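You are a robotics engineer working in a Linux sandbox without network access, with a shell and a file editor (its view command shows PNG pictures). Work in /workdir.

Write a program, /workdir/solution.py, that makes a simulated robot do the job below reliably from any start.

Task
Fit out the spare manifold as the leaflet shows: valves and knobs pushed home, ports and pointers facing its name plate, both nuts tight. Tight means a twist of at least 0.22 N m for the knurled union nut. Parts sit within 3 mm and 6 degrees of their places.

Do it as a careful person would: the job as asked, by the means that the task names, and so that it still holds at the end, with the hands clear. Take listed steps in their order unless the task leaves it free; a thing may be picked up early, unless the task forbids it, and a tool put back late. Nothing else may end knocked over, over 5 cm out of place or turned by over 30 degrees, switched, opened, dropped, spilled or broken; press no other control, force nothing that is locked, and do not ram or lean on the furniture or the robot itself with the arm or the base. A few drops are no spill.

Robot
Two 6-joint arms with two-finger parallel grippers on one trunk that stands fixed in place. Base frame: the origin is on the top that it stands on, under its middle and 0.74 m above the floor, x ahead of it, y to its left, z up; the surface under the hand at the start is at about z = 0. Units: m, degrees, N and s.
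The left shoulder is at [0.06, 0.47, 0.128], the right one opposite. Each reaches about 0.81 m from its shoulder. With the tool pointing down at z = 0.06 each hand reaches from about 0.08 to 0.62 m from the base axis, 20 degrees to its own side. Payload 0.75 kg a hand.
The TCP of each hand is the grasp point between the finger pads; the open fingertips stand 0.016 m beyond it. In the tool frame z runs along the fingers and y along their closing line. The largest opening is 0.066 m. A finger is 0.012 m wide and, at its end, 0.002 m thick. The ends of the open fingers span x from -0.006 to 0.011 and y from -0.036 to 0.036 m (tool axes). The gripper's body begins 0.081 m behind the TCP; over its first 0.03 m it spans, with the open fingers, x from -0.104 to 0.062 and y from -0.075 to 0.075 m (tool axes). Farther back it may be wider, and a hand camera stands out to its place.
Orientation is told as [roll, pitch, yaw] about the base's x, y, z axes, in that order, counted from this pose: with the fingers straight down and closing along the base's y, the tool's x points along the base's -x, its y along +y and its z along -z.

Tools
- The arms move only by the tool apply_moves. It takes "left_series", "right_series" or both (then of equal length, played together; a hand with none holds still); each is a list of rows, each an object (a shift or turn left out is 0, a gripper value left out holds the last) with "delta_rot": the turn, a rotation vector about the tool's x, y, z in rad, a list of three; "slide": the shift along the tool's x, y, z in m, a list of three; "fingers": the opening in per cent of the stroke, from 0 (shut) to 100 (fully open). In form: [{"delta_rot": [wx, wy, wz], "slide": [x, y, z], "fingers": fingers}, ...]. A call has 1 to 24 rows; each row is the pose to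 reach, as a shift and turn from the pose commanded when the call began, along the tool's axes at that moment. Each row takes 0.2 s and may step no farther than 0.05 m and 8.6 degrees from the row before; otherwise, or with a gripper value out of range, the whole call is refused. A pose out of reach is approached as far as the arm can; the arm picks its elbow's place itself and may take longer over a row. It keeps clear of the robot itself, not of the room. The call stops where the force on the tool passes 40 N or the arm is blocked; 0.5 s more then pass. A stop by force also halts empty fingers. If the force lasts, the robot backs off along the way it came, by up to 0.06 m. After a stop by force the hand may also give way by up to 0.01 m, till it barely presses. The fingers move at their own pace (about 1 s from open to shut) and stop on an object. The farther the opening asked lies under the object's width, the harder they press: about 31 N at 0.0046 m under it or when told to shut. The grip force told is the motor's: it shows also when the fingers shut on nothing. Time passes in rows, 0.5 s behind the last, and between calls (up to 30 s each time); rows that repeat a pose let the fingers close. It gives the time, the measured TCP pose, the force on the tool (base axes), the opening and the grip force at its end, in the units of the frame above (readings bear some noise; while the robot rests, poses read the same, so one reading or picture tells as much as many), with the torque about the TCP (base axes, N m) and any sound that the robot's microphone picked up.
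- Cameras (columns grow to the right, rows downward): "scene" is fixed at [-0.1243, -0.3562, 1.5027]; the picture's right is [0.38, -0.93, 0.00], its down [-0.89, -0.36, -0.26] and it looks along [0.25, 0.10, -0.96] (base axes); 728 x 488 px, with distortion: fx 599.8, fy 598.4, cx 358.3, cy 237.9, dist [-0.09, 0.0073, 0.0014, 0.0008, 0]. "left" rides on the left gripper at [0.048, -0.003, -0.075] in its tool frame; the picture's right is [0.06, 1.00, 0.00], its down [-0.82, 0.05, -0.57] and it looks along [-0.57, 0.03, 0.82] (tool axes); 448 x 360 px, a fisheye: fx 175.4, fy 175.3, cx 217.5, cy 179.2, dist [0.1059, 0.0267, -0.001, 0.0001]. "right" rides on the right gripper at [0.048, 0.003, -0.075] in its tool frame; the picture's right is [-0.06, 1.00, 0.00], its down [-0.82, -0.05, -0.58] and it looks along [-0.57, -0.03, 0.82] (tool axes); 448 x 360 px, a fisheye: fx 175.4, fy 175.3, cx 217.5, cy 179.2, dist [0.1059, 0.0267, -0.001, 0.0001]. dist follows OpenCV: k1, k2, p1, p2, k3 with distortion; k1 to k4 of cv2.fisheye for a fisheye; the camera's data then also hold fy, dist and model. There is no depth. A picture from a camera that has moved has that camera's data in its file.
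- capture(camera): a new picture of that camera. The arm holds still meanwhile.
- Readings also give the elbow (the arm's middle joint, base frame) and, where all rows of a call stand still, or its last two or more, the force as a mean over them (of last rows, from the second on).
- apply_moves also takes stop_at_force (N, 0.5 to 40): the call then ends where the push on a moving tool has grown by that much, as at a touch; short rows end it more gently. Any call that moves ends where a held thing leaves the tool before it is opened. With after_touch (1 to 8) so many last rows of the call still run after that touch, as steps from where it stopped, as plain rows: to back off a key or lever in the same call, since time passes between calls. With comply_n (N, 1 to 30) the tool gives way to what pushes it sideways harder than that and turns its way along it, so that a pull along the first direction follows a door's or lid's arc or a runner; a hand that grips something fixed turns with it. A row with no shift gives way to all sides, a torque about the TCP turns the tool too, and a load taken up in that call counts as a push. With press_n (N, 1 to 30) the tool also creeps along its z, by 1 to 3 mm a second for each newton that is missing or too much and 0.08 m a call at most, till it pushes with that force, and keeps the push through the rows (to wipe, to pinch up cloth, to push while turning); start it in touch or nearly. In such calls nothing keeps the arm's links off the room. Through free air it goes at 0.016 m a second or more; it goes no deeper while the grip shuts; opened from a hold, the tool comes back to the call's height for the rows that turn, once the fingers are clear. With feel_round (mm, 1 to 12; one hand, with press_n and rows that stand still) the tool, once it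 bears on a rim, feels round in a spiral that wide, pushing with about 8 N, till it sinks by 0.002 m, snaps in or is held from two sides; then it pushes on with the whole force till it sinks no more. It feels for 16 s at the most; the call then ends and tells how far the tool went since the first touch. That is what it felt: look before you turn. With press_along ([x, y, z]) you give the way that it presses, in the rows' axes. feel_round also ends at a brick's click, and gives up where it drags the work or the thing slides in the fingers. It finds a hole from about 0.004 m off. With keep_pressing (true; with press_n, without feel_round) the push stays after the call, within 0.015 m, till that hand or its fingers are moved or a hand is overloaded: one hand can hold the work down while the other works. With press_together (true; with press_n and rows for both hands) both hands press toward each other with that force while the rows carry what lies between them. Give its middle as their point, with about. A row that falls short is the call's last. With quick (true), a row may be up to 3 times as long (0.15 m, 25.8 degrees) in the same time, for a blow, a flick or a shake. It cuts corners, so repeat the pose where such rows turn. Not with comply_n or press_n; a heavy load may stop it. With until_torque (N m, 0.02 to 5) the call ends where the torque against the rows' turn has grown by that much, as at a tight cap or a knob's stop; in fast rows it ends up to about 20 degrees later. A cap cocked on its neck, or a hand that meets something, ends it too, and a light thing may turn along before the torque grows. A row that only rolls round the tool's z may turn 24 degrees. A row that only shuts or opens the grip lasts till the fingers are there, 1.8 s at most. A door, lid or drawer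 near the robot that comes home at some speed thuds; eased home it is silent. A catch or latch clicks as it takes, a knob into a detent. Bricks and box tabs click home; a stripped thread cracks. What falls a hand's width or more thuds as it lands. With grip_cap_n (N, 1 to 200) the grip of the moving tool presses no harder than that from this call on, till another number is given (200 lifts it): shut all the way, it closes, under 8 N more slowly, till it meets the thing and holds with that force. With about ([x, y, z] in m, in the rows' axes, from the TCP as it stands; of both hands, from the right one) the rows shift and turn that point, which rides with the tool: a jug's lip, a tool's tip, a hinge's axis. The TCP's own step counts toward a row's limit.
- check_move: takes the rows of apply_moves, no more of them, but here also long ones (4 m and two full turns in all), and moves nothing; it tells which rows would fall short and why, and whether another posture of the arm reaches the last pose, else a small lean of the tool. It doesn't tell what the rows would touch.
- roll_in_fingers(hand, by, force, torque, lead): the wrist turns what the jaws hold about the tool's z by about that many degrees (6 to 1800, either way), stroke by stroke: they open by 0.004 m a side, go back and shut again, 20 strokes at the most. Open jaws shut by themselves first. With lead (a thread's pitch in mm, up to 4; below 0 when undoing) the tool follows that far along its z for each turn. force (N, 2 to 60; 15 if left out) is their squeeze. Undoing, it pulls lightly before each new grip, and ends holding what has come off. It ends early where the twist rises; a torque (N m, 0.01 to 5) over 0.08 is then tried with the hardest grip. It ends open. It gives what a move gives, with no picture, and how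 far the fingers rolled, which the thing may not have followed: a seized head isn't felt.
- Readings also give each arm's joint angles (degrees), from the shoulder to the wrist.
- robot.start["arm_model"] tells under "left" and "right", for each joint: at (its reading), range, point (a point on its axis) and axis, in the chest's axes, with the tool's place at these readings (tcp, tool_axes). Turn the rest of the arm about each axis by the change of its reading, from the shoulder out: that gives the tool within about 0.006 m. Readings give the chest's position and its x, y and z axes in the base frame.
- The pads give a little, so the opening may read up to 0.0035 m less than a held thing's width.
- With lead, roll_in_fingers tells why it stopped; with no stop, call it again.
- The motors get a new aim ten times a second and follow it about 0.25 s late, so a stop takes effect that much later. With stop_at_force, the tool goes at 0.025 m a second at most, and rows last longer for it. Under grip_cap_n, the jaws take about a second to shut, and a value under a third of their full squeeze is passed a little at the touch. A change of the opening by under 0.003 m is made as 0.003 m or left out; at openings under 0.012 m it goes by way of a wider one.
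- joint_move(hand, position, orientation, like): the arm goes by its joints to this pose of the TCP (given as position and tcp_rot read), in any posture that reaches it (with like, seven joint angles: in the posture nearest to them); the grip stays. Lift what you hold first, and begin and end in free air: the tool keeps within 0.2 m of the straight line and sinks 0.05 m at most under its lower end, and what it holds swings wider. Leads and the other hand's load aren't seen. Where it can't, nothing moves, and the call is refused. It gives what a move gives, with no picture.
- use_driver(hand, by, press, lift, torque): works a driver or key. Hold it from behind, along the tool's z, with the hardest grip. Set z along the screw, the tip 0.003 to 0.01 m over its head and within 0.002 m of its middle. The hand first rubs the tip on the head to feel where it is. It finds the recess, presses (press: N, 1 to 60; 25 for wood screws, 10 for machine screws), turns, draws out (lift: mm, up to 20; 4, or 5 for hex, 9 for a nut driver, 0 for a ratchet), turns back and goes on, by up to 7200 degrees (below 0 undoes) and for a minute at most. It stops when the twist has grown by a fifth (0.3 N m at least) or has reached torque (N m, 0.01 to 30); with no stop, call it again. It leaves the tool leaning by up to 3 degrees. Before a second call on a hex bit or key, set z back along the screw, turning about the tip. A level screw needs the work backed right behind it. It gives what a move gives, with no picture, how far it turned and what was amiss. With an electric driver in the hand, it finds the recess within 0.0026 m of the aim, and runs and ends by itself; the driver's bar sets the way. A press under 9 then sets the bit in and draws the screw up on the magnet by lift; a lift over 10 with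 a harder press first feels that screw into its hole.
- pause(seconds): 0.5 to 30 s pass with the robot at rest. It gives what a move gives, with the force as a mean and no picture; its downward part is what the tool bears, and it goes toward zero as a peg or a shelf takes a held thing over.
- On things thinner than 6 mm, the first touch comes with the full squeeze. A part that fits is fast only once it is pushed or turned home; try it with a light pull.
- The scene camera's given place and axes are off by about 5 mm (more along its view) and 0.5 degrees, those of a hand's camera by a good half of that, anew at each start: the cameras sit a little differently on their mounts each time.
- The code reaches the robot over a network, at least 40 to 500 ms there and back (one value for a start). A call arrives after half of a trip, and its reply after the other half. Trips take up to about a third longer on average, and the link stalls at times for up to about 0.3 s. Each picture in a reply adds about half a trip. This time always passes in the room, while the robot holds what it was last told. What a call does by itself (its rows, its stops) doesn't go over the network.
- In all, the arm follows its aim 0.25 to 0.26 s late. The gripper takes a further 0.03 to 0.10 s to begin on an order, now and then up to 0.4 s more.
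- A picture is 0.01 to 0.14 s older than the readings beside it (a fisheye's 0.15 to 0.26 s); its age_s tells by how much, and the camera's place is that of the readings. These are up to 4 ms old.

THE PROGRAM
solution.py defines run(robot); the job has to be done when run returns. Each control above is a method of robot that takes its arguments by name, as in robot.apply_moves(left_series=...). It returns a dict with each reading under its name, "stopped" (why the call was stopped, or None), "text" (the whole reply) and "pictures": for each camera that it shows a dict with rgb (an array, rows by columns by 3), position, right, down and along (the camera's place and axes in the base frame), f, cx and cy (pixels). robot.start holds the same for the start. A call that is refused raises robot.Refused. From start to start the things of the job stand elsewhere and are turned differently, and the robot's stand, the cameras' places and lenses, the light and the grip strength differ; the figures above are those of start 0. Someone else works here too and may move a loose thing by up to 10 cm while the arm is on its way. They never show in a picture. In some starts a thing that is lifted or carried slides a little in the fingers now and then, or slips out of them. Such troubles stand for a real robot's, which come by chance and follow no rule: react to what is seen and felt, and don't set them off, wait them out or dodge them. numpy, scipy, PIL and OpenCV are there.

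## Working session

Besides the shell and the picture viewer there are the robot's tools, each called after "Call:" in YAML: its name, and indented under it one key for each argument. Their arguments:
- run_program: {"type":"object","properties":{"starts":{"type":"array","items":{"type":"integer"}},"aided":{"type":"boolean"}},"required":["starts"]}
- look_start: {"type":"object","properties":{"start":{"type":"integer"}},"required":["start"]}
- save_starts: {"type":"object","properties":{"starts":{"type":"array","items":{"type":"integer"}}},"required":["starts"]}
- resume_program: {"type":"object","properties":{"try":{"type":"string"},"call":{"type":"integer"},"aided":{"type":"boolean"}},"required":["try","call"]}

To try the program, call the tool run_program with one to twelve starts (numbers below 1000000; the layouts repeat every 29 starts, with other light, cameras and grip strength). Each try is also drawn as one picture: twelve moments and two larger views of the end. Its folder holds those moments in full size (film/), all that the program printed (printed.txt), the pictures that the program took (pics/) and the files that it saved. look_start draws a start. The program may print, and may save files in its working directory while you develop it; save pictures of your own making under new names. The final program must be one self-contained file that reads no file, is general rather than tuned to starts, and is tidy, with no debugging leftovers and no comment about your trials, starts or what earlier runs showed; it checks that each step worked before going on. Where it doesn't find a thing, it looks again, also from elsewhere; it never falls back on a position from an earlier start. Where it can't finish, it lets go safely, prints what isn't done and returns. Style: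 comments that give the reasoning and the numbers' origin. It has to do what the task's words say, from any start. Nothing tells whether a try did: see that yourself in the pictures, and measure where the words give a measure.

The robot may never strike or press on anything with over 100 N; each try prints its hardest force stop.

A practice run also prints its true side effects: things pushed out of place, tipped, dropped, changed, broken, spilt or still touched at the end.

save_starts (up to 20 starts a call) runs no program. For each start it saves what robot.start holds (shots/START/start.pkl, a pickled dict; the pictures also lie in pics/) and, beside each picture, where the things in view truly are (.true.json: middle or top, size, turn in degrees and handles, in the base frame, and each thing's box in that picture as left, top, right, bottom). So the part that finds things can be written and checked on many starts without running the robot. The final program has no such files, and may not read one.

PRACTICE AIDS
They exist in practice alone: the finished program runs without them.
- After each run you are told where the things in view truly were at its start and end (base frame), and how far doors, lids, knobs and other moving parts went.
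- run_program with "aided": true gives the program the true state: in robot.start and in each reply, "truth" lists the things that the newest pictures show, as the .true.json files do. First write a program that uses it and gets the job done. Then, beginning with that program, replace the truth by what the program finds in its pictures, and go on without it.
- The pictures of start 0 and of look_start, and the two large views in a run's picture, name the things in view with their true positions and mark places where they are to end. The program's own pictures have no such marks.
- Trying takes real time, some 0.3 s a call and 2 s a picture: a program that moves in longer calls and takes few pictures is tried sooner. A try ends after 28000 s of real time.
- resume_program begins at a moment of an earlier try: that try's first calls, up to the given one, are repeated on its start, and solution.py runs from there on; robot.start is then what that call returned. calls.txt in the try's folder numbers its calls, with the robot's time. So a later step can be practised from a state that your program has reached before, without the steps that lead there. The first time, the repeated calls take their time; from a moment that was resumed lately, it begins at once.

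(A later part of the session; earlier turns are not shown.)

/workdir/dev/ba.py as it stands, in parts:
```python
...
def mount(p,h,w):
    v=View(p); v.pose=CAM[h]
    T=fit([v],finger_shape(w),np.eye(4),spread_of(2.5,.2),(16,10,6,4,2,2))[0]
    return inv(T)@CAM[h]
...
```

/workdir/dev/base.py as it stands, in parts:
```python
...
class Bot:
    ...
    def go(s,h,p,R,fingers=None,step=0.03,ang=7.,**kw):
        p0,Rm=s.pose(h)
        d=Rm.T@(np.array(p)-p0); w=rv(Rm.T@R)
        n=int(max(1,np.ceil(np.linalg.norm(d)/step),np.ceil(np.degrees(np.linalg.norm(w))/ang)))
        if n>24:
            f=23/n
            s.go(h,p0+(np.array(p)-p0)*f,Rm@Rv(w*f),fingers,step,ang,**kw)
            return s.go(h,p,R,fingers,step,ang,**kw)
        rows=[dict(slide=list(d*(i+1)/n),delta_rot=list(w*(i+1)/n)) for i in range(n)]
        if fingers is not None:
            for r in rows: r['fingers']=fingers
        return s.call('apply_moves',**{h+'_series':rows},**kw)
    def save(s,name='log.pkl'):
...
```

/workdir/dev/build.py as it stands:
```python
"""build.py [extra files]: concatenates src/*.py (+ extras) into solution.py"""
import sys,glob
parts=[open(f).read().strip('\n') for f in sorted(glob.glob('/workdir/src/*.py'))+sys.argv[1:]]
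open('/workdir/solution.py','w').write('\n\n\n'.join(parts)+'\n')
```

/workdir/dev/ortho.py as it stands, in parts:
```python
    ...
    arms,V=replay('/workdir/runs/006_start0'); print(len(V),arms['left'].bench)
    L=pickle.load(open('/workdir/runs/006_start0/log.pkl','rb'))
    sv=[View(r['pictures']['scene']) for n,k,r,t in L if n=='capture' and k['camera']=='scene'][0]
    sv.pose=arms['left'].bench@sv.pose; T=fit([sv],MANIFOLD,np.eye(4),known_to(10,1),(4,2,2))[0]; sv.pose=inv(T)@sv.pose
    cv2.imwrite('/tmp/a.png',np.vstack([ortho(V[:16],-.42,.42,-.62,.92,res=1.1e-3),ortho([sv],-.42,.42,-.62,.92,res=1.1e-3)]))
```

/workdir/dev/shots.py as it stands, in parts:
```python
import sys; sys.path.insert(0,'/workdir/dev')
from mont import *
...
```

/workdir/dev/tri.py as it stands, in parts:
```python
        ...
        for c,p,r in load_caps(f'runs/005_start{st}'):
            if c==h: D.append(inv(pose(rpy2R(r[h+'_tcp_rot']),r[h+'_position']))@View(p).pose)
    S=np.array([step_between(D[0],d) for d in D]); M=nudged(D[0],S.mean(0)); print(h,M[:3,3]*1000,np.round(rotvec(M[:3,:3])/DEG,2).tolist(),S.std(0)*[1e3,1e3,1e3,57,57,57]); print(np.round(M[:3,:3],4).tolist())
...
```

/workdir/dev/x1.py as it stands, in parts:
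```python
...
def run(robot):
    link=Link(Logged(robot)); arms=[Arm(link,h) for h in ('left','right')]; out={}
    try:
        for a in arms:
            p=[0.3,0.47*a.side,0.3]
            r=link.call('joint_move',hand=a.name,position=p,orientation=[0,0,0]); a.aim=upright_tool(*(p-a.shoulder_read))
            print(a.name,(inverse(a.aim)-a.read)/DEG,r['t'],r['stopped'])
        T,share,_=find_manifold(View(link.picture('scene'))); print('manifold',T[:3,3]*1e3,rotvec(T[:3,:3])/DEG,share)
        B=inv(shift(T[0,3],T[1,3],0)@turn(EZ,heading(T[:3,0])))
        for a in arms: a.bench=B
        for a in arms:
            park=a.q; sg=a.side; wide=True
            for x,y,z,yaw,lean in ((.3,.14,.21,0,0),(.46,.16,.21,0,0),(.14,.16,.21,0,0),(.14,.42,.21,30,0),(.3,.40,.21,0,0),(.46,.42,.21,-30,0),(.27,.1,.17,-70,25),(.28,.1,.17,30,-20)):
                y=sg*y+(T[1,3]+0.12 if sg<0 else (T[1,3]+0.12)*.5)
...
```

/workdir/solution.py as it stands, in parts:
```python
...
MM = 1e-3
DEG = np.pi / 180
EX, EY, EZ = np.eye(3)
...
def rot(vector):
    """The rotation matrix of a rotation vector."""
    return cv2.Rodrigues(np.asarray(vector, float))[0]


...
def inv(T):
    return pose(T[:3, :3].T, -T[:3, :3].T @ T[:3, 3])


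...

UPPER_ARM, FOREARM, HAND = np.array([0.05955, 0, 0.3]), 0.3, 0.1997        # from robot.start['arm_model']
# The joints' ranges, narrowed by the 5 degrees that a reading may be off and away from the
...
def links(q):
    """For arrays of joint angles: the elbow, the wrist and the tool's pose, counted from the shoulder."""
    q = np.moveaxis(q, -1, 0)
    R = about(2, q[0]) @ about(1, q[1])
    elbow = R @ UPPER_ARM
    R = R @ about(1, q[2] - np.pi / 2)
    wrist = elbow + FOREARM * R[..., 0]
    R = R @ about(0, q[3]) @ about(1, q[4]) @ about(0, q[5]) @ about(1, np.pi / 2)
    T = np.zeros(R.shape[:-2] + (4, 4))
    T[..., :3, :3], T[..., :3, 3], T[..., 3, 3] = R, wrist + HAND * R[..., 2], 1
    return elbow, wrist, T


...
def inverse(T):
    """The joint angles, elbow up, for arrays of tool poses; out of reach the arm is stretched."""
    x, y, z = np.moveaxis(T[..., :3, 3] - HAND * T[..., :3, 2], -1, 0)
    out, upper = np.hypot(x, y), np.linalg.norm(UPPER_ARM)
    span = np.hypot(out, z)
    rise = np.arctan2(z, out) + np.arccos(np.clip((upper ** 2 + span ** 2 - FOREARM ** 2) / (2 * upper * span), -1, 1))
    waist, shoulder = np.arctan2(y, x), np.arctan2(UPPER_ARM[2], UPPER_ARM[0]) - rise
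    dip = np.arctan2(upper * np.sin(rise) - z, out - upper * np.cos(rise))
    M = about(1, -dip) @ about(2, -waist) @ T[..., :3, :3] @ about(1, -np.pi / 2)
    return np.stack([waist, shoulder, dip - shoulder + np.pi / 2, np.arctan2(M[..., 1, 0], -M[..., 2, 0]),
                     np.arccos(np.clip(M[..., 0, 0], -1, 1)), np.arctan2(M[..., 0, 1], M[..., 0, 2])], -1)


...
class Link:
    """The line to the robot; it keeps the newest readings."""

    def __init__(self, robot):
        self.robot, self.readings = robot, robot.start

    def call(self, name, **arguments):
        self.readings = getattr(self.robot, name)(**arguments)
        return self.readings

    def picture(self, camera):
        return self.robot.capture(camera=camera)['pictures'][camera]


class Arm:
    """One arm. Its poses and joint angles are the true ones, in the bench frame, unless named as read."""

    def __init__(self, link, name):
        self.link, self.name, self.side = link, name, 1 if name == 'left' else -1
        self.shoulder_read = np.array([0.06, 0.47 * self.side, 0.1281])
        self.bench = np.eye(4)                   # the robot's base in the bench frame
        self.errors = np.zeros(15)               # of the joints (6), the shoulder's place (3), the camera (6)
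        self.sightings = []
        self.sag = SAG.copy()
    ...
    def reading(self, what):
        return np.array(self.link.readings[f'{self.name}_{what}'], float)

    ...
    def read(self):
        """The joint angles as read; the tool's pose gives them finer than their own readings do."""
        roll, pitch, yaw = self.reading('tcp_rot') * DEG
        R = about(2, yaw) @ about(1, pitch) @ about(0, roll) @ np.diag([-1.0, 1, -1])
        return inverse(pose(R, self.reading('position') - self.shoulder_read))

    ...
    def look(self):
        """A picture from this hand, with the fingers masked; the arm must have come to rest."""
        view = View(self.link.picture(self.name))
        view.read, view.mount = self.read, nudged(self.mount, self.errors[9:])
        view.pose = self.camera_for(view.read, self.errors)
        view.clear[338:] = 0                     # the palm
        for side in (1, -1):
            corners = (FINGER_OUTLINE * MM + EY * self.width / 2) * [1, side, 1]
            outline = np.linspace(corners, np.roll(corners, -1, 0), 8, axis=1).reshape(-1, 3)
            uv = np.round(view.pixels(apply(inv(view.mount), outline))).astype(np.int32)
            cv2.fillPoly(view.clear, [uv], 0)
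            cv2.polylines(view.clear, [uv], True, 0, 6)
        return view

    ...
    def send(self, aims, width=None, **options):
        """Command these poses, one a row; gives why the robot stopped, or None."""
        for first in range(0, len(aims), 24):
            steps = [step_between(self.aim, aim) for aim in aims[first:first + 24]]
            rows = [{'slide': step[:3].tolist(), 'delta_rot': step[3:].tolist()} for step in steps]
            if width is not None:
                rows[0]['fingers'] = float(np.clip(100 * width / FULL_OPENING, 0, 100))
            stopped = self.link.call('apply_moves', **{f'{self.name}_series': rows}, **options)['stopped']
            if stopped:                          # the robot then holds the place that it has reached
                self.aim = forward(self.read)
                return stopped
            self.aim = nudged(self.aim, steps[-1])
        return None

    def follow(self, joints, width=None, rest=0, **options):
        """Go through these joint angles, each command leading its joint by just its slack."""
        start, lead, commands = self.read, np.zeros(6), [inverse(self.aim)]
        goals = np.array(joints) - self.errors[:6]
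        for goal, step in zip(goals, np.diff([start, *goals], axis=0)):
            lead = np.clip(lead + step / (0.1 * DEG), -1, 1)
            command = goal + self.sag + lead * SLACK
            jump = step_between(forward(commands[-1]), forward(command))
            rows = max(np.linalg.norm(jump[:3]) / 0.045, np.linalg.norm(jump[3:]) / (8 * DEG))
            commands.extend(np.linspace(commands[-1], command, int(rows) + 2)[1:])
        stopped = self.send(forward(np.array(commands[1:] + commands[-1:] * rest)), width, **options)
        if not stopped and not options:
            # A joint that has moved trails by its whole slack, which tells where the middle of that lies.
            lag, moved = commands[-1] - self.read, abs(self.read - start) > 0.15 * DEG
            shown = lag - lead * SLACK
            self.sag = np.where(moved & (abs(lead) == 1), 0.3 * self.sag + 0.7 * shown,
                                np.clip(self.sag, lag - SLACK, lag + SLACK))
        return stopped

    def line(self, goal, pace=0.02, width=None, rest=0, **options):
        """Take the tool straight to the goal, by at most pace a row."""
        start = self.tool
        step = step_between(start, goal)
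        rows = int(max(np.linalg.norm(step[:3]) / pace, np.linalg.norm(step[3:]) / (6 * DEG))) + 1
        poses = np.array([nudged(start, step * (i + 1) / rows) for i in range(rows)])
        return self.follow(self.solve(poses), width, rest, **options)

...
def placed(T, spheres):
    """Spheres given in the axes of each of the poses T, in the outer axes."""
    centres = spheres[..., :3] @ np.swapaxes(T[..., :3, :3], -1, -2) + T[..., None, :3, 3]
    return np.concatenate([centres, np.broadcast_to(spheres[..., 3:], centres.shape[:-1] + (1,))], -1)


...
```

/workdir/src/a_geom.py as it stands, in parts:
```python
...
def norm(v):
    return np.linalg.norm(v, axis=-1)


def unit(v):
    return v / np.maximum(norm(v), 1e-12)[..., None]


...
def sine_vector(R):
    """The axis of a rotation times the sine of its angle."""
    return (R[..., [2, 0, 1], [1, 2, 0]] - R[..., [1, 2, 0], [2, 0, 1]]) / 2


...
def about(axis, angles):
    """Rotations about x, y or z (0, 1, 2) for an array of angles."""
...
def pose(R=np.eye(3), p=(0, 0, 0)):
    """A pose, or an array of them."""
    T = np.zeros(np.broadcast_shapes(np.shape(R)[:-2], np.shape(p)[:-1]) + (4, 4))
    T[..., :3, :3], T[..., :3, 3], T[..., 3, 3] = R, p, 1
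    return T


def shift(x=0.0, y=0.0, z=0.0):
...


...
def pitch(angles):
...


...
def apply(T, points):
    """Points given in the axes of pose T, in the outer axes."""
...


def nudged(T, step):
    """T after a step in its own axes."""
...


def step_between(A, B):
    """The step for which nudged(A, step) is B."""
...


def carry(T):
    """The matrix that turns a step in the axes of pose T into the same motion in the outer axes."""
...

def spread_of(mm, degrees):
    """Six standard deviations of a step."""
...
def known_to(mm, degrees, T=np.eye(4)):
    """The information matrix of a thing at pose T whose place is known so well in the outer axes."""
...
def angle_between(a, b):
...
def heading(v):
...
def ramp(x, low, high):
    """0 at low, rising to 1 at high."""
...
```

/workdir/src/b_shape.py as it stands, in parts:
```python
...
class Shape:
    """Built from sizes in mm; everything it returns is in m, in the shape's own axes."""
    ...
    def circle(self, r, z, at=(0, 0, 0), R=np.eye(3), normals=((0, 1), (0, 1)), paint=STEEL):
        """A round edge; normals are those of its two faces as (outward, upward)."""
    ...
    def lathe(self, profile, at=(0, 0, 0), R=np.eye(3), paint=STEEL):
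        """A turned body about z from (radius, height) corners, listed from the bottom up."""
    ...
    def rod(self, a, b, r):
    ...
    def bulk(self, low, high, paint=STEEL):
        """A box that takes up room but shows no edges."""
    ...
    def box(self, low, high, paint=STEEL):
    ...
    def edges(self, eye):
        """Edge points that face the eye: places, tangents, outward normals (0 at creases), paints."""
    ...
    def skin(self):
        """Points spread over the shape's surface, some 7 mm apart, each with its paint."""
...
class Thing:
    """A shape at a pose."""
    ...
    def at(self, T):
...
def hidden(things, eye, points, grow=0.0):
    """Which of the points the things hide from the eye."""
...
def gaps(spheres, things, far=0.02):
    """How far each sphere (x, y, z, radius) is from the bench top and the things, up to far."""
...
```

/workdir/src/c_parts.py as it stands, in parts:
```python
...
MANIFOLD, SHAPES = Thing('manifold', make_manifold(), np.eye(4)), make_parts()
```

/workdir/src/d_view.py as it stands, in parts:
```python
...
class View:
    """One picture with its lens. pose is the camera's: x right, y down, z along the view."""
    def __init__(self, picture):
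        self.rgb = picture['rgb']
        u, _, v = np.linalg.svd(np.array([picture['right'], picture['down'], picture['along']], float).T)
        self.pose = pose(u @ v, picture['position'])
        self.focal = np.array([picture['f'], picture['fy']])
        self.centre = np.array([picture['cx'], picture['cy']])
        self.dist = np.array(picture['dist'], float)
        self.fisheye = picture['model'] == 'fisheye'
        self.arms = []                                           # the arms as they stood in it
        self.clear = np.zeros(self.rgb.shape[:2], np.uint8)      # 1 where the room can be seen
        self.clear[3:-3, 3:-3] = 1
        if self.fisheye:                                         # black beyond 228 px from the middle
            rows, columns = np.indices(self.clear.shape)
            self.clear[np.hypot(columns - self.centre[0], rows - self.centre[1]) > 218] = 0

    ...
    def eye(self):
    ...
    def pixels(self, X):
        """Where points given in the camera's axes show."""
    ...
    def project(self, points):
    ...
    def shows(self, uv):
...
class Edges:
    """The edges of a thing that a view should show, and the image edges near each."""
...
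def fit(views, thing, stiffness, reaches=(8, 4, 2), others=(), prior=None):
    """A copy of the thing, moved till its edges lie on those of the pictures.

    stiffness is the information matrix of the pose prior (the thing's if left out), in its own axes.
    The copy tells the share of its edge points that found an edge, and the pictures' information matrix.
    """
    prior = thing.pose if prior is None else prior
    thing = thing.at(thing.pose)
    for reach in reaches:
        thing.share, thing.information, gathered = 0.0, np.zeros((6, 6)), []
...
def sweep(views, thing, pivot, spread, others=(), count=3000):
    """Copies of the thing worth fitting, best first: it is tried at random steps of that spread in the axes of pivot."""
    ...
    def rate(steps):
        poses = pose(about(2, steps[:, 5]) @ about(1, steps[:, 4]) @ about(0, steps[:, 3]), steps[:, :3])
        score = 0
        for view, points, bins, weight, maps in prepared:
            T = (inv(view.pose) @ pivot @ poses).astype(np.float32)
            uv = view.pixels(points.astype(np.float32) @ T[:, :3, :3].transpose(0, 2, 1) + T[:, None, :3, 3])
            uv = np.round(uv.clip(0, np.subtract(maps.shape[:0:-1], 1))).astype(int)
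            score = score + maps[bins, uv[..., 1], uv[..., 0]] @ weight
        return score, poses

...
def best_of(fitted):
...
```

```bash
cd /workdir; python - <<'EOF'
p='src/d_view.py'; s=open(p).read()
s=s.replace("""np.array([picture['f'], picture['fy']])""","""np.array([picture['f'], picture['fy']], np.float32)""").replace("""np.array([picture['cx'], picture['cy']])""","""np.array([picture['cx'], picture['cy']], np.float32)""")
s=s.replace("""np.array(picture['dist'], float)""","""[float(k) for k in picture['dist']]""")
s=s.replace("uv.clip(0, np.subtract(maps.shape[:0:-1], 1))","uv.clip(0, np.float32(maps.shape[:0:-1]) - 1)")
open(p,'w').write(s)
EOF
cat > src/e_arm.py <<'EOF'
# ---------------------------------------------------------------------------------------------
# The arms: kinematics, calibration on the manifold, and moves that allow for the joints' friction.
# ---------------------------------------------------------------------------------------------

UPPER_ARM, FOREARM, HAND = np.array([0.05955, 0, 0.3]), 0.3, 0.1997        # from robot.start['arm_model']
# The joints' ranges, narrowed by the 5 degrees that a reading may be off and away from the
# stretched elbow and the straight wrist, where small moves of the tool need large ones of the joints.
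LOWEST, HIGHEST = np.array([-165, -95, 16, -150, 14, -168]) * DEG, np.array([165, 64, 168, 150, 120, 168]) * DEG
# Each joint stays put till its command leads it by this much; the shoulder and elbow also sag.
SLACK = np.array([0.1, 0.85, 0.42, 0.2, 0.22, 0.17]) * DEG
SAG = np.array([0, -0.6, -0.3, 0, 0, 0]) * DEG
FULL_OPENING = 0.0659
CAMERA_MOUNTS = {'left': pose(rot(np.array([-28.14, -26.45, 83.64]) * DEG), (0.04774, -0.0029, -0.075)),
                 'right': pose(rot(np.array([-26.88, -28.6, 90.19]) * DEG), (0.04774, 0.003, -0.075))}
# A finger's corners in tool axes (mm, y from its pad): the two of its tip, and up its two sharp edges.
FINGER_CORNERS = np.array([(9.06, 0.03, 16.3), (-1.1, -0.1, 16.1), (19.75, 24.26, -38), (-27.42, 7.33, -55)])
FINGER_OUTLINE = np.array([(9.3, -0.3, 16.6), (-1.3, -0.4, 16.4), (-27.4, 7, -55), (-25, 6, -80), (-20, 35, -80),
                           (20, 35, -80), (21, 27, -62), (26, 26, -58), (27, 24, -46), (19.8, 24.5, -38)])
PAD_X, TIP_Z = 4.0, 16.4                     # mm; the middle of a fingertip's edge, in tool axes
# The gripper's body, its cameras and the wrist, as spheres in tool axes, with 5 mm to spare.
BODY = np.array([(x, y, -96, 20) for x in (-15, 15) for y in range(-60, 61, 20)]
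                + [(x, y, -96, 20) for x in (-89, -65, -40) for y in (-15, 15)]
                + [(48, 0, -88, 24), (-70, 0, -125, 37), (0, 0, -130, 50), (0, 0, -170, 47), (0, 0, -200, 47)]) * MM


def links(q):
    """For arrays of joint angles: the elbow, the wrist and the tool's pose, counted from the shoulder."""
    q = np.moveaxis(q, -1, 0)
    R = about(2, q[0]) @ about(1, q[1])
    elbow = R @ UPPER_ARM
    R = R @ about(1, q[2] - np.pi / 2)
    wrist = elbow + FOREARM * R[..., 0]
    R = R @ about(0, q[3]) @ about(1, q[4]) @ about(0, q[5]) @ about(1, np.pi / 2)
    return elbow, wrist, pose(R, wrist + HAND * R[..., 2])


def forward(q):
    return links(q)[2]


def inverse(T):
    """The joint angles, elbow up, for arrays of tool poses; out of reach the arm is stretched."""
    x, y, z = np.moveaxis(T[..., :3, 3] - HAND * T[..., :3, 2], -1, 0)
    out, upper = np.hypot(x, y), norm(UPPER_ARM)
    span = np.hypot(out, z)
    rise = np.arctan2(z, out) + np.arccos(np.clip((upper ** 2 + span ** 2 - FOREARM ** 2) / (2 * upper * span), -1, 1))
    waist, shoulder = np.arctan2(y, x), np.arctan2(UPPER_ARM[2], UPPER_ARM[0]) - rise
    dip = np.arctan2(upper * np.sin(rise) - z, out - upper * np.cos(rise))
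    M = about(1, -dip) @ about(2, -waist) @ T[..., :3, :3] @ about(1, -np.pi / 2)
    return np.stack([waist, shoulder, dip - shoulder + np.pi / 2, np.arctan2(M[..., 1, 0], -M[..., 2, 0]),
                     np.arccos(np.clip(M[..., 0, 0], -1, 1)), np.arctan2(M[..., 0, 1], M[..., 0, 2])], -1)


def joint_margin(q):
    return np.minimum(q - LOWEST, HIGHEST - q).min(-1)


def strain(q):
    """What a posture costs: little in the middle of the ranges, inf outside them. A nearly
    stretched arm is the least exact, and its friction reads as up to 27 N."""
    margin = joint_margin(q)
    cost = ramp(margin, 14 * DEG, 0) + 2 * ramp(q[..., 2], 42 * DEG, 16 * DEG) + 0.2 * abs(q[..., 3])
    return np.where(margin < 0, np.inf, cost)


def upright_tool(x, y, z, turned=0.0):
    """The tool's pose with the fingers straight down; unturned, its camera is on the robot's side."""
    return shift(x, y, z) @ yaw(turned) @ pitch(np.pi)


def finger_edges(width):
    s = Shape(1.0)
    for side in (1, -1):
        a, b, c, d = (FINGER_CORNERS + [0, width / MM / 2, 0]) * [1, side, 1]
        for start, end, first, last in ((a, b, 0.12, 0.88), (b, d, 0.03, 0.95), (a, c, 0.03, 0.9)):
            s.line(start + first * (end - start), start + last * (end - start), EX - EZ, EX - EZ)
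    return s


# Points on one finger in tool axes (mm, y from its pad); it widens and thickens from the tip on.
FINGER = np.array([(x, y, TIP_Z - back, 0) for back in (0, 4, 8, 13, 19, 26, 34, 43, 54, 66, 80)
                   for x in np.linspace(-1.3 - 0.366 * back, 9.3 + 0.2 * back, 3 if back < 30 else 4)
                   for y in (0.1 * back, 2 + 0.42 * min(back, 60))])


def fingers_at(width):
    """Both fingers as spheres without radius, for an opening or an array of them."""
    one = FINGER * MM + np.multiply.outer(width, [0, 0.5, 0, 0])[..., None, :]
    return np.concatenate([one, one * [1, -1, 1, 1]], -2)


def placed(T, spheres):
    """Spheres given in the axes of each of the poses T, in the outer axes."""
    centres = spheres[..., :3] @ np.swapaxes(T[..., :3, :3], -1, -2) + T[..., None, :3, 3]
    return np.concatenate([centres, np.broadcast_to(spheres[..., 3:], centres.shape[:-1] + (1,))], -1)


class Link:
    """The line to the robot; it keeps the newest readings."""

    def __init__(self, robot):
        self.robot, self.readings = robot, robot.start

    def call(self, name, **arguments):
        self.readings = getattr(self.robot, name)(**arguments)
        return self.readings

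    def picture(self, camera):
        return self.robot.capture(camera=camera)['pictures'][camera]


class Arm:
    """One arm. Its poses and joint angles are the true ones, in the bench frame, unless named as read."""

    def __init__(self, link, name):
        self.link, self.name, self.side = link, name, 1 if name == 'left' else -1
        self.shoulder_read = np.array([0.06, 0.47 * self.side, 0.1281])
        self.base = np.eye(4)                    # the robot's base in the bench frame
        self.errors = np.zeros(15)               # of the joints (6), the shoulder's place (3), the camera (6)
        self.sightings = []
        self.sag = SAG.copy()
        self.aim = forward(self.read + SAG)      # the commanded pose, which the robot doesn't tell
        self.load = None                         # the part in the fingers, at its pose in tool axes
        # The fingers show in every picture, and so tell how the camera really sits on the hand.
        view = View(link.robot.start['pictures'][name])
        view.pose = CAMERA_MOUNTS[name]
        fingers = Thing('fingers', finger_edges(self.width), np.eye(4))
        self.mount = inv(fit([view], fingers, known_to(2.5, 0.2), (16, 10, 6, 4, 2, 2)).pose) @ CAMERA_MOUNTS[name]

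    def reading(self, what):
        return np.array(self.link.readings[f'{self.name}_{what}'], float)

    @property
    def width(self):
        return float(self.reading('width'))

    @property
    def read(self):
        """The joint angles as read; the tool's pose gives them finer than their own readings do."""
        a, b, c = self.reading('tcp_rot') * DEG
        R = about(2, c) @ about(1, b) @ about(0, a) @ about(1, np.pi)
        return inverse(pose(R, self.reading('position') - self.shoulder_read))

    @property
    def q(self):
        return self.read + self.errors[:6]

    @property
    def shoulder(self):
        return self.base @ shift(*self.shoulder_read + self.errors[6:9])

    @property
    def tool(self):
        return self.shoulder @ forward(self.q)

    def solve(self, T):
        return inverse(inv(self.shoulder) @ T)

    # ----- the room that it takes up

    def foot(self):
        shape = Shape(40).lathe([(111, 0), (111, 22), (72, 22), (72, 175)])
        return Thing('arm', shape, self.base @ shift(*self.shoulder_read[:2]))

    def body(self, with_hand):
        """The links as they stand now, generously."""
        elbow, wrist, T = links(self.q)
        shape = Shape(40).rod(-0.15 * elbow / MM, 1.15 * elbow / MM, 68).rod(elbow / MM, wrist / MM, 52)
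        if with_hand:
            shape.lathe([(50, -240), (112, -150), (112, -78), (70, -60), (42, 18)], T[:3, 3] / MM, T[:3, :3])
        return Thing('arm', shape, self.shoulder)

    def room_at(self, q, width, things, load=None):
        """How far the arm at these joint angles, with this load (spheres in tool axes), keeps off the things and itself."""
        elbow, wrist, T = links(q)
        rigid = BODY if load is None else np.concatenate([np.broadcast_to(BODY, load.shape[:-2] + BODY.shape), load], -2)
        forearm = wrist[..., None, :] + np.array([0.2, 0.45, 0.7])[:, None] * (elbow - wrist)[..., None, :]
        hand = np.concatenate([placed(T, fingers_at(width)), placed(T, rigid)], -2)
        spheres = np.concatenate([hand, np.concatenate([forearm, np.full(forearm.shape[:-1] + (1,), 0.05)], -1)], -2)
        along = np.clip(hand[..., :3] @ elbow[..., None] / (UPPER_ARM @ UPPER_ARM), 0, 1)
        upper_arm = (norm(hand[..., :3] - along * elbow[..., None, :]) - hand[..., 3]).min(-1) - 0.06
        return np.minimum(gaps(placed(self.shoulder, spheres), things).min(-1), upper_arm)

    # ----- seeing

    def cameras(self, read, errors):
        """The camera's poses for arrays of readings (second index) and of errors (first index)."""
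        tools = shift(*(self.shoulder_read + errors[:, None, 6:9]).transpose(2, 0, 1)) @ forward(read + errors[:, None, :6])
        return self.base @ tools @ np.array([nudged(self.mount, e[9:]) for e in errors])[:, None]

    def place_camera(self, view):
        view.pose = self.cameras(view.read[None], self.errors[None])[0, 0]

    def look(self):
        """A picture from this hand, with the fingers masked; the arm must have come to rest."""
        view = View(self.link.picture(self.name))
        view.arm, view.read, view.arms = self, self.read, [self.body(with_hand=False)]
        self.place_camera(view)
        view.clear[338:] = 0                     # the palm
        for side in (1, -1):
            corners = (FINGER_OUTLINE * MM + EY * self.width / 2) * [1, side, 1]
            outline = np.linspace(corners, np.roll(corners, -1, 0), 8, axis=1).reshape(-1, 3)
            uv = np.round(view.pixels(apply(inv(nudged(self.mount, self.errors[9:])), outline))).astype(np.int32)
            cv2.fillPoly(view.clear, [uv], 0)
            cv2.polylines(view.clear, [uv], True, 0, 6)
        return view

    def calibrate(self, view, seen):
        """Take in how this view showed the manifold, and solve for the arm's errors anew."""
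        camera = inv(seen.pose) @ view.pose
        covariance = np.linalg.inv(carry(camera).T @ seen.information @ carry(camera) + known_to(50, 20))
        # The model of constant joint errors holds to about 0.5 mm and 0.15 degrees.
        covariance += np.diag(spread_of(0.5, 0.15) ** 2)
        self.sightings.append((view.read, camera, np.linalg.cholesky(np.linalg.inv(covariance)).T))
        del self.sightings[10:-24]               # the survey's, which lie wide apart, and the newest stay
        read, cameras, weights = (np.array(column) for column in zip(*self.sightings))
        expected = np.r_[np.full(6, 2.5 * DEG), np.full(3, 10 * MM), spread_of(0.4, 0.15)]
        for _ in range(4):                       # Gauss-Newton, in units of the expected errors, soft on outliers
            D = inv(cameras) @ self.cameras(read, self.errors + np.vstack([np.zeros(15), np.diag(expected) / 100]))
            misfits = (weights @ np.concatenate([D[..., :3, 3], sine_vector(D[..., :3, :3])], -1)[..., None]).reshape(16, -1)
            J = (misfits[1:] - misfits[0]) * 100
            trust = J / np.hypot(1, misfits[0] / 2)
            self.errors = self.errors - expected * np.linalg.solve(trust @ J.T + np.eye(15), trust @ misfits[0] + self.errors / expected)
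        self.place_camera(view)

    # ----- moving

    def send(self, aims, width=None, **options):
        """Command these poses, one a row; gives why the robot stopped, or None."""
        for first in range(0, len(aims), 24):
            steps = [step_between(self.aim, aim) for aim in aims[first:first + 24]]
            rows = [{'slide': step[:3].tolist(), 'delta_rot': step[3:].tolist()} for step in steps]
            if width is not None:
                rows[0]['fingers'] = float(np.clip(100 * width / FULL_OPENING, 0, 100))
            stopped = self.link.call('apply_moves', **{f'{self.name}_series': rows}, **options)['stopped']
            if stopped:                          # the robot then holds the place that it has reached
                self.aim = forward(self.read)
                return stopped
            self.aim = nudged(self.aim, steps[-1])
        return None

    def follow(self, joints, width=None, rest=0, free=True):
        """Go through these joint angles, each command leading its joint by just its slack.
        free tells that the hand will touch nothing; rest adds rows that stand still."""
        start, lead, commands = self.read, np.zeros(6), [inverse(self.aim)]
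        goals = np.array(joints) - self.errors[:6]
        for goal, step in zip(goals, np.diff([start, *goals], axis=0)):
            lead = np.clip(lead + step / (0.1 * DEG), -1, 1)
            command = goal + self.sag + lead * SLACK
            jump = step_between(forward(commands[-1]), forward(command))
            rows = max(norm(jump[:3]) / 0.045, norm(jump[3:]) / (8 * DEG))
            commands.extend(np.linspace(commands[-1], command, int(rows) + 2)[1:])
        stopped = self.send(forward(np.array(commands[1:] + commands[-1:] * rest)), width)
        if free and not stopped:
            # A joint that has moved trails by its whole slack, which tells where the middle of that lies.
            lag, moved = commands[-1] - self.read, abs(self.read - start) > 0.15 * DEG
            shown = lag - lead * SLACK
            self.sag = np.where(moved & (abs(lead) == 1), 0.3 * self.sag + 0.7 * shown,
                                np.clip(self.sag, lag - SLACK, lag + SLACK))
        return stopped

    def line(self, goal, pace=0.02, **options):
        """Take the tool straight to the goal, by at most pace a row."""
        start = self.tool
        step = step_between(start, goal)
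        rows = int(max(norm(step[:3]) / pace, norm(step[3:]) / (6 * DEG))) + 1
        poses = np.array([nudged(start, step * (i + 1) / rows) for i in range(rows)])
        return self.follow(self.solve(poses), **options)

    def swing_to(self, q, **options):
        """Turn all joints evenly to the angles q, at 0.2 m/s at most."""
        return self.follow(between(self.q, q, 0.04, 7.5 * DEG)[1:], **options)

    def grip(self, width, **options):
        return self.send([self.aim], width, **options)

    def jump_to(self, position):
        """Go through free air to this place of the base frame, fingers down; that also tells the commanded pose."""
        self.link.call('joint_move', hand=self.name, position=list(position), orientation=[0, 0, 0])
        self.aim, self.sag = upright_tool(*(position - self.shoulder_read)), SAG.copy()


def between(a, b, pace, angle):
    """Joint angles from a to b, so close that the tool shifts and turns by no more than that between them."""
    poses = forward(np.linspace(a, b, 9))
    steps = inv(poses[:-1]) @ poses[1:]
    turned = np.arccos(np.clip((np.trace(steps[:, :3, :3], axis1=1, axis2=2) - 1) / 2, -1, 1))
    return np.linspace(a, b, int(8 * max(norm(steps[:, :3, 3]).max() / pace, turned.max() / angle)) + 2)
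EOF
cat > src/f_room.py <<'EOF'
# ---------------------------------------------------------------------------------------------
# The room: what stands where, ways through it, and places to look from.
# ---------------------------------------------------------------------------------------------

class Trouble(Exception):
    """A step did not work out; the job goes on from what can then be seen."""


def raised(q, up, inward):
    """The joint angles with the hand so much higher and nearer to the shoulder, as far as their ranges allow."""
    return np.clip(inverse(shift(-inward * np.cos(q[0]), -inward * np.sin(q[0]), up) @ forward(q)), LOWEST, HIGHEST)


def as_load(part):
    return np.c_[apply(part.pose, part.shape.skin[:, :3]), np.full(len(part.shape.skin), MM)]


# Directions for the tool to look in: every 45 degrees about its z, at slants up to 54 degrees.
OUTLOOKS = np.array([yaw(towards) @ pitch(np.pi - slant * DEG) @ yaw(spin)
                     for slant in (0, 18, 36, 54) for towards in np.arange(12 if slant else 1) * 30 * DEG
                     for spin in np.arange(8) * 45 * DEG])
SIGHT = unit(np.array([-0.2, 0, 1]))           # in tool axes, a line from the camera that passes clear of the fingertips


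class Room:
    """Both arms and all that stands on the bench. One arm works at a time, while the other is parked."""

    def __init__(self, robot):
        self.link = Link(robot)
        self.arms = [Arm(self.link, name) for name in ('left', 'right')]
        self.fixed, self.parts = [], []          # the manifold, the scenery and the robot's stand; the job's parts
        self.working = None

    def things(self, *without):
        return [thing for thing in self.fixed + self.parts if thing not in without]

    def other(self, arm):
        return self.arms[arm is self.arms[0]]

    def parked(self, arm):
        """The arm's place of rest: straight ahead of its shoulder, well above the bench."""
        return arm.shoulder_read + (0.24, 0, 0.17)

    def park(self, arm):
        self.travel(arm, inverse(upright_tool(*self.parked(arm) - arm.shoulder_read)))
        self.working = None

    def route(self, arm, goal, width):
        """Joint angles to go through to the goal: straight there, or with either end raised first."""
        things = self.things() + [self.other(arm).body(with_hand=True)]
        load = as_load(arm.load) if arm.load else None
        ends = np.array([arm.q, goal])
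        places, room = forward(ends)[:, :3, 3], arm.room_at(ends, width, things, load)

        @functools.cache
        def spare(a, b):
            """The least that a leg leaves beyond the 12 mm wanted; near its ends less will do."""
            q = between(np.array(a), np.array(b), 0.012, 4 * DEG)
            away = norm(forward(q)[:, None, :3, 3] - places)
            wanted = np.minimum((room - 0.3 * abs(room) - MM + 0.15 * away).min(1), 0.012)
            return (arm.room_at(q, width, things, load) - wanted).min()

        lifts = [(0, 0), (0.04, 0), (0.08, 0.01), (0.13, 0.03), (0.18, 0.07), (0.22, 0.13), (0.15, -0.08)]
        starts, goals = ([tuple(raised(q, *lift) if any(lift) else q) for lift in lifts] for q in ends)
        ways = [(starts[0], a, b, goals[0]) for a in starts for b in goals]
        ways.sort(key=lambda way: (abs(np.diff(way, axis=0)) @ [0.3, 1, 1, 0.1, 0.1, 0.05]).sum())
        for least in (0, -0.006):
            for way in ways:
                if all(spare(way[i], way[i + 1]) >= least for i in (0, 2, 1)):
                    return [np.array(q) for before, q in zip(way, way[1:]) if q != before]
        raise Trouble(f'the {arm.name} arm finds no way')

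    def travel(self, arm, goal, width=None, rest=0):
        """Take the arm to these joint angles; each leg is a call of its own, so that no corner is cut."""
        if self.working not in (None, arm):
            self.park(self.working)
        self.working = arm
        legs = self.route(arm, goal, max(arm.width, width or 0))
        for q in legs:
            if arm.swing_to(q, width=width, rest=rest if q is legs[-1] else 0):
                raise Trouble(f'the {arm.name} arm was stopped on its way')

    def viewpoint(self, arm, point, distance, unlike=(), slant=0.0):
        """Joint angles for a free sight of the point, near that slant and from another side than the views in unlike."""
        sights = OUTLOOKS[:, :3, :3] @ SIGHT
        eyes = point - distance * sights
        q = arm.solve(pose(p=eyes) @ OUTLOOKS @ shift(*-arm.mount[:3, 3]))
        cost = strain(q) + 2 * abs(angle_between(sights, -EZ) - slant) + 0.25 * abs(q - arm.q).max(1)
        for view in unlike:
            cost += 3 * ramp(angle_between(sights, point - view.eye), 40 * DEG, 10 * DEG)
        things = self.things() + [self.other(arm).body(with_hand=True)] * (self.working in (None, arm))
        # What lies at the point itself doesn't count as hiding it.
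        screens = [thing for thing in self.things() if thing.kind != 'unexplored' and norm(thing.middle - point) > 0.02]
        order = np.argsort(cost)[:min(np.isfinite(cost).sum(), 96)]
        for some in np.array_split(order, len(order) // 12 + 1):
            for i in some[arm.room_at(q[some], FULL_OPENING, things) > 0.012]:
                if not hidden(screens, eyes[i], point[None] - 0.02 * sights[i], 4 * MM)[0]:
                    return q[i], cost[i]
        return None, np.inf

    def look(self, arm):
        """A picture from the hand; where the manifold shows in it, that corrects the arm's calibration."""
        view = arm.look()
        view.arms.append(self.other(arm).body(with_hand=True))
        others = self.parts + ([arm.load.at(arm.tool @ arm.load.pose)] if arm.load else [])
        view.manifold = None
        if len(Edges(view, MANIFOLD, others, gap=7.0).points) < 30:
            return view
        # Till it is calibrated, the camera may be off by 6 degrees, or 20 px.
        tries = sweep([view], MANIFOLD, view.pose, spread_of(8, 3.5))[:3] if len(arm.sightings) < 4 else [MANIFOLD]
        seen = best_of(fit([view], guess, known_to(20, 6), (6, 3, 2), others) for guess in tries)
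        if seen.share > 0.45:
            in_camera = inv(view.pose) @ seen.pose
            arm.calibrate(view, seen)
            view.manifold = view.pose @ in_camera
        return view

    def look_at(self, point, distance, arms=None, unlike=(), slant=0.0):
        """A picture of the point from whichever of the arms has the best sight of it; None if none has any."""
        options = [(arm, *self.viewpoint(arm, point, distance, unlike, slant)) for arm in arms or self.arms]
        arm, q, _ = min(options, key=lambda option: option[2] + 0.7 * (option[0] is not self.working))
        if q is None:
            return None
        self.travel(arm, q, FULL_OPENING, rest=1)
        return self.look(arm)
EOF
cat > src/h_survey.py <<'EOF'
# ---------------------------------------------------------------------------------------------
# The survey: where the manifold stands, how far the arms' readings are off, and what lies around.
# ---------------------------------------------------------------------------------------------

def find_manifold(view):
    """The manifold in the scene camera's picture; it is searched across all that both hands can reach."""
    fitted = []
    for x, y in itertools.product((0.24, 0.32), np.arange(-0.3, 0.3, 0.06)):
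        guess = MANIFOLD.at(shift(x, y))
        if view.shows(view.project(guess.middle)):
            guess = sweep([view], guess, guess.pose, spread_of((28, 24, 12), (0.3, 0.3, 4)), count=1000)[0]
            fitted.append(fit([view], guess, known_to((30, 30, 8), (0.4, 0.4, 5)), (4, 2, 2)))
    return best_of(fitted)


def find_bench(room):
    """Park the arms, find the manifold and set up the bench frame; gives the scene camera's view."""
    for arm in room.arms:
        arm.jump_to(room.parked(arm))
    for _ in range(3):
        room.link.call('pause', seconds=0.5)
        view = View(room.link.picture('scene'))
        view.arms = [arm.body(with_hand=True) for arm in room.arms]
        seen = find_manifold(view)
        if seen.share > 0.45:
            break
    else:
        raise Trouble('the manifold was not found')
    base = inv(shift(*seen.pose[:2, 3]) @ yaw(heading(seen.pose[:3, 0])))
    for arm in room.arms:
        arm.base = base
    view.pose = inv(seen.pose) @ view.pose
    view.arms = [arm.body(with_hand=True) for arm in room.arms]
    mast = Thing('mast', Shape(20).lathe([(50, 0), (50, 45), (36, 70), (36, 900)]), base)
    room.fixed = [MANIFOLD, mast] + [arm.foot() for arm in room.arms]
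    return view


def calibration_views(room, arm):
    """Look at the manifold's nearer half from five sides."""
    views = []
    for y, slant in ((0.1, 0), (0.14, 30), (0.05, 30), (0.12, 40), (0.08, 20)):
        view = room.look_at(np.array([0, arm.side * y, 0.04]), 0.3, [arm], views, slant * DEG)
        views += [view] if view else []
    return views


def bench_views(room, arm, distance):
    """Look down on this arm's side of the bench, patch by patch in a zigzag."""
    views = []
    for column, y in enumerate(np.array([0, 0.22, 0.44]) * arm.side):
        for x in (-0.19, 0, 0.17)[::(-1) ** column]:
            point = np.array([x, y, 0])
            ways = [norm(point - a.shoulder[:3, 3]) for a in (arm, room.other(arm))]
            if (y or ways[0] <= ways[1]) and gaps(np.r_[x, y, 0.015, 0], room.fixed[1:4]) > 0:
                views.append(room.look_at(point, distance, [arm]))
    return [view for view in views if view]


def survey(room):
    views = [find_bench(room)]
    # Nothing on the bench reaches up to the hands if they keep out of this, even 30 mm off their readings.
    unexplored = Shape().bulk((-400, -900, 0), (600, 1200, 160)).bulk((280, -900, 0), (600, 1200, 300))
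    room.fixed.append(Thing('unexplored', unexplored, np.eye(4)))
    for arm in room.arms:
        own = calibration_views(room, arm) + bench_views(room, arm, 0.3)
        for view in own:
            arm.place_camera(view)
        views += own
    room.fixed.pop()
    return views
EOF
cat > dev/x_log.py <<'EOF'
import pickle, time, resource
np.set_printoptions(precision=2, suppress=True, linewidth=200)
SU = spread_of(1, 1)
class Logged:
    def __init__(s, r):
        s.r = r; s.start = r.start; s.Refused = r.Refused; s.f = open('log.pkl', 'wb'); s.n = 0; pickle.dump(('start', {}, r.start), s.f)
    def __getattr__(s, n):
        def f(**k):
            r = getattr(s.r, n)(**k); s.n += 1; pickle.dump((n, k, r), s.f); s.f.flush(); return r
        return f
def usage(): return 'cpu %.0f s, %d MB' % (time.process_time(), resource.getrusage(resource.RUSAGE_SELF).ru_maxrss // 1024)
EOF
cat > dev/x9.py <<'EOF'
def run(robot):
    room = Room(Logged(robot)); views = survey(room); room.park(room.working); room.link.call('pause', seconds=.5); room.link.picture('scene')
    print(len(views), [len(a.sightings) for a in room.arms], 't', room.link.readings['t'], usage())
EOF
cat > dev/lib.py <<'EOF'
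import sys,pickle,glob,json,time,os
sys.path.insert(0,'/workdir/dev')
for _f in sorted(glob.glob('/workdir/src/*.py')): exec(compile(open(_f).read(),_f,'exec'))
np.set_printoptions(precision=2,suppress=True,linewidth=200)
SU=spread_of(1,1)
def load_log(path):
    out=[]
    with open(path+'/log.pkl','rb') as f:
        while True:
            try: out.append(pickle.load(f))
            except EOFError: return out
def overlay(view,items,s=3,box=None,gamma=0.7,flip=False):
    im=(255*(view.rgb[...,::-1]/255.)**gamma).astype(np.uint8); im=cv2.resize(im,None,fx=s,fy=s,interpolation=cv2.INTER_CUBIC)
    for uv,col in items:
        for u in uv: cv2.circle(im,(int(round(((u[0]+.5)*s-.5)*16)),int(round(((u[1]+.5)*s-.5)*16))),12,col,-1,cv2.LINE_AA,4)
    if box is not None: im=im[int(max(0,box[1])*s):int(box[3]*s),int(max(0,box[0])*s):int(box[2]*s)]
    return im[::-1,::-1].copy() if flip else im
def tile(ims,cols,size,path='/tmp/a.png',names=None):
    out=[]
    for i,im in enumerate(ims):
        o=np.zeros((size[1],size[0],3),np.uint8)
        if im.size:
            f=min(size[0]/im.shape[1],size[1]/im.shape[0]); im=cv2.resize(im,None,fx=f,fy=f,interpolation=cv2.INTER_AREA if f<1 else cv2.INTER_CUBIC)[:size[1],:size[0]]; o[:im.shape[0],:im.shape[1]]=im
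        if names: cv2.putText(o,str(names[i]),(3,14),0,.45,(0,0,255),1,cv2.LINE_AA)
        out.append(o)
    while len(out)%cols: out.append(np.zeros_like(out[0]))
    cv2.imwrite(path,np.vstack([np.hstack(out[i:i+cols]) for i in range(0,len(out),cols)]))
class End(BaseException): pass
class Replay:
    """Plays a log back, whatever the program asks: moves return the readings before the next capture."""
    class Refused(Exception): pass
    def __init__(s,path): s.L=load_log(path); s.start=s.L[0][2]; s.i=1
    def __getattr__(s,n):
        def f(**k):
            if s.i>=len(s.L): raise End()
            m,kk,r=s.L[s.i][:3]
            if m!=n: raise End('diverged at %d: %s vs %s'%(s.i,n,m))
            s.i+=1; return r
        return f
class Kin:
    """A robot without physics or pictures, for trying the motion planning."""
    class Refused(Exception): pass
    def __init__(s,start):
        s.start=start; s.state=dict(start); s.t=0; s.calls=0; s.aim={}
    def _set(s,h,T):
        s.aim[h]=T; R=T[:3,:3]@about(1,np.pi); s.state=dict(s.state)
        s.state[h+'_position']=T[:3,3]; s.state[h+'_tcp_rot']=np.array([np.arctan2(R[2,1],R[2,2]),-np.arcsin(R[2,0]),np.arctan2(R[1,0],R[0,0])])/DEG
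        s.state['stopped']=None; s.state['t']=s.t; return s.state
    def joint_move(s,hand,position,orientation): s.t+=3; return s._set(hand,upright_tool(*position))
    def pause(s,seconds): s.t+=seconds; return s.state
    def capture(s,camera): return {'pictures':{camera:s.start['pictures'][camera]}}
    def apply_moves(s,left_series=None,right_series=None,**o):
        h='left' if left_series else 'right'; rows=left_series or right_series; s.t+=.2*len(rows)+.7; s.calls+=1; last=np.eye(4)
        for r in rows:
            T=nudged(np.eye(4),np.r_[r['slide'],r['delta_rot']]); d=step_between(last,T); last=T
            assert norm(d[:3])<=.05 and (norm(d[3:])<=8.6*DEG or norm(d[3:5])<1e-4 and abs(d[5])<24*DEG),d
            if 'fingers' in r: s.state[h+'_width']=r['fingers']*FULL_OPENING/100
        return s._set(h,s.aim[h]@last)
EOF
cd dev; export OMP_NUM_THREADS=1; cat > t1.py <<'EOF'
from lib import *
for s in (0,1,3,11):
    st=pickle.load(open(f'/workdir/shots/{s}/start.pkl','rb')); r=Kin(st); t=time.process_time(); room=Room(r)
    def look(arm):
        v=arm.look(); T=arm.tool; print('  ',arm.name,T[:3,3]*1e3,'slant %.0f'%(angle_between(T[:3,2],-EZ)/DEG),(arm.q/DEG).round(),r.t//1) if s==3 else 0; return v
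    room.look=look
    V=survey(room); print(s,inv(room.arms[0].base)[:3,3],len(V),r.t,r.calls,time.process_time()-t)
EOF
python t1.py
```

```text
0 [ 0.29 -0.12 -0.  ] 14 44.1 14 1.69558729
1 [ 0.28 -0.02 -0.  ] 13 37.0 13 1.856558512
   left [162.44 279.08 205.95] slant 19 [-41.  37.  41. -14.  89. -87.] 10.0
   left [ 23.13 274.27 215.56] slant 18 [ -51.   19.   69.  -17.   85. -111.] 11.0
   left [-142.61  253.36  208.03] slant 18 [-71.  13.  79. -18.  85. -99.] 13.0
   left [-131.62  445.8   205.65] slant 18 [-56. -13. 110. -15.  93. -56.] 15.0
   left [ 61.77 441.14 198.04] slant 19 [-35.  15.  78. -10. 103. -36.] 17.0
   left [164.15 434.69 210.3 ] slant 0 [-32.  22.  63.   0.  95. -78.] 20.0
   right [-133.53   -5.04  211.36] slant 18 [ 57. -12. 108.  15.  94.  57.] 25.0
   right [167.3  -57.1  217.03] slant 18 [ 19.  11.  79.  17.  83. 108.] 29.0
   right [ 131.44 -265.75  220.2 ] slant 18 [-11.  -5.  99.  17.  79. 106.] 31.0
   right [ -36.52 -265.31  213.63] slant 18 [-22. -35. 126.  18.  87.  98.] 33.0
   right [-225.67 -491.1   209.98] slant 19 [-95. -12. 109.   7. 101.  25.] 35.0
   right [ -30.74 -487.81  211.73] slant 18 [-60.  -5. 101.  16.  93.  60.] 37.0
   right [ 136.01 -485.37  212.47] slant 18 [-40.  16.  73.  18.  94.  80.] 39.0
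3 [ 0.29 -0.22 -0.  ] 14 39.7 14 1.7962480010000004
11 [ 0.27 -0.02 -0.  ] 13 37.2 13 1.7615351129999999
```

```bash
cd /workdir; sed -i 's/room.look_at(np.array(\[0, arm.side \* y, 0.04\]), 0.3, \[arm\]/room.look_at(np.array([0, arm.side * y, 0.09]), 0.22, [arm]/' src/h_survey.py; cd dev; export OMP_NUM_THREADS=1; python t1.py; cat > t2.py <<'EOF'
from lib import *
for s in range(0,40):
    st=pickle.load(open(f'/workdir/shots/{s}/start.pkl','rb')); r=Kin(st); room=Room(r); v=View(st['pictures']['scene']); v.arms=[a.body(True) for a in room.arms]
    t=time.process_time(); m=find_manifold(v); print(s,(m.pose[:3,3]*1e3).round(),'%.2f'%m.share,end=' | ')
print(time.process_time()-t)
EOF
python t2.py
```

```text
0 [ 0.29 -0.12 -0.  ] 24 78.99999999999999 27 1.751437215
1 [ 0.28 -0.02 -0.  ] 23 80.2 25 1.927523931
   left [-21.29 140.7  217.99] slant 19 [ -70.   38.   37.    3.   87. -145.] 11.0
   left [ 38.75 213.44 182.71] slant 36 [ -48.   29.   64.  -35.   78. -104.] 14.0
   left [-61.99  86.4  191.1 ] slant 36 [-83.  44.  37.  29.  78. -53.] 20.0
   left [-34.74 189.6  209.68] slant 37 [-71.  11.  86.   8.  47. -15.] 22.0
   left [ 41.05 153.85 179.71] slant 35 [ -52.   43.   40.  -33.   84. -113.] 28.0
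   left [130.36 267.98 206.45] slant 19 [ -48.   27.   57.   -4.   77. -122.] 31.0
   left [ 23.48 271.42 205.84] slant 18 [ -52.   20.   68.  -17.   85. -111.] 32.0
   left [-141.91  250.31  205.57] slant 18 [-71.  13.  79. -18.  84. -99.] 34.0
   left [-141.69  472.81  205.34] slant 18 [-52. -24. 120. -18.  87. -81.] 36.0
   left [ 32.3  488.64 200.13] slant 18 [-26.  -5. 103. -18.  84. -84.] 38.0
   left [169.15 498.29 202.48] slant 18 [ -18.   12.   81.  -17.   82. -106.] 40.0
   right [  49.3  -104.18  225.54] slant 18 [ 24.   2.  89.   8. 104.  25.] 45.0
   right [ -33.9  -168.18  228.68] slant 19 [ 22. -41. 126.   2.  75.  -8.] 48.0
   right [-34.36  28.09 201.61] slant 37 [ 70.  11.  89. -28. 105.  -6.] 51.0
   right [  50.37 -189.73  196.02] slant 36 [ -6.  -1. 105.  28.  99. -82.] 55.0
   right [ 17.88 -35.65 225.81] slant 18 [  44.    6.   85.   -5.  106. -151.] 59.0
   right [-223.4   -49.48  215.24] slant 19 [  99.  -41.  129.  -12.   77. -139.] 62.0
   right [117.11   8.05 207.82] slant 18 [  43.    6.   88.  -13.   73. -135.] 65.0
   right [ 119.53 -187.85  217.47] slant 18 [  18.   -9.  104.  -14.   72. -129.] 67.0
   right [ -48.73 -187.23  213.05] slant 18 [  38.  -38.  128.  -17.   84. -112.] 69.0
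   right [-157.09 -393.29  212.98] slant 18 [ -39.  -44.  131.  -18.   90. -100.] 73.0
   right [  13.52 -382.76  209.51] slant 17 [ -16.  -20.  116.  -17.   80. -104.] 75.0
   right [ 148.98 -387.21  211.  ] slant 18 [ -13.   -0.   95.  -14.   73. -130.] 76.0
3 [ 0.29 -0.22 -0.  ] 24 76.8 29 1.7252851950000005
11 [ 0.27 -0.02 -0.  ] 23 80.60000000000001 25 1.7859076649999999
0 [ 287. -115.   -3.] 0.70 | 1 [282. -17.   2.] 0.75 | 2 [ 263. -110.    0.] 0.79 | 3 [ 290. -215.   13.] 0.78 | 4 [289. -31.   3.] 0.71 | 5 [ 271. -110.   -0.] 0.71 | 6 [273.  -7.  -1.] 0.79 | 7 [269.   3.   1.] 0.77 | 8 [275. -17.  -5.] 0.77 | 9 [289. -30.   4.] 0.71 | 10 [286. -17.  -2.] 0.77 | 11 [274. -16.   6.] 0.75 | 12 [ 281. -125.    4.] 0.79 | 13 [279. -27.  -1.] 0.76 | 14 [277. -20.   5.] 0.78 | 15 [277. -25.   3.] 0.72 | 16 [282. -28.   8.] 0.76 | 17 [271. -76.  -1.] 0.75 | 18 [277. -20.  10.] 0.69 | 19 [ 280. -126.   -6.] 0.72 | 20 [ 277. -173.  -12.] 0.71 | 21 [269. -26.  -4.] 0.74 | 22 [ 277. -114.    5.] 0.73 | 23 [297. -67.   0.] 0.78 | 24 [275. -26.   2.] 0.77 | 25 [ 294. -315.   17.] 0.71 | 26 [271. -16.   8.] 0.78 | 27 [276. -23.  -2.] 0.75 | 28 [285.  -8.  -6.] 0.76 | 29 [ 274. -139.   -8.] 0.68 | 30 [281. -15.  -0.] 0.75 | 31 [ 295. -125.    8.] 0.82 | 32 [ 282. -222.    4.] 0.79 | 33 [284. -13.   7.] 0.70 | 34 [ 273. -134.    0.] 0.67 | 35 [272.  -6. -10.] 0.77 | 36 [286. -20.  -1.] 0.78 | 37 [287. -24.   4.] 0.76 | 38 [284. -26.   0.] 0.77 | 39 [286.  -8.  14.] 0.76 | 1.089091775
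```

```bash
cd /workdir; python dev/build.py dev/x_log.py dev/x9.py
```

```text
(no output)
```

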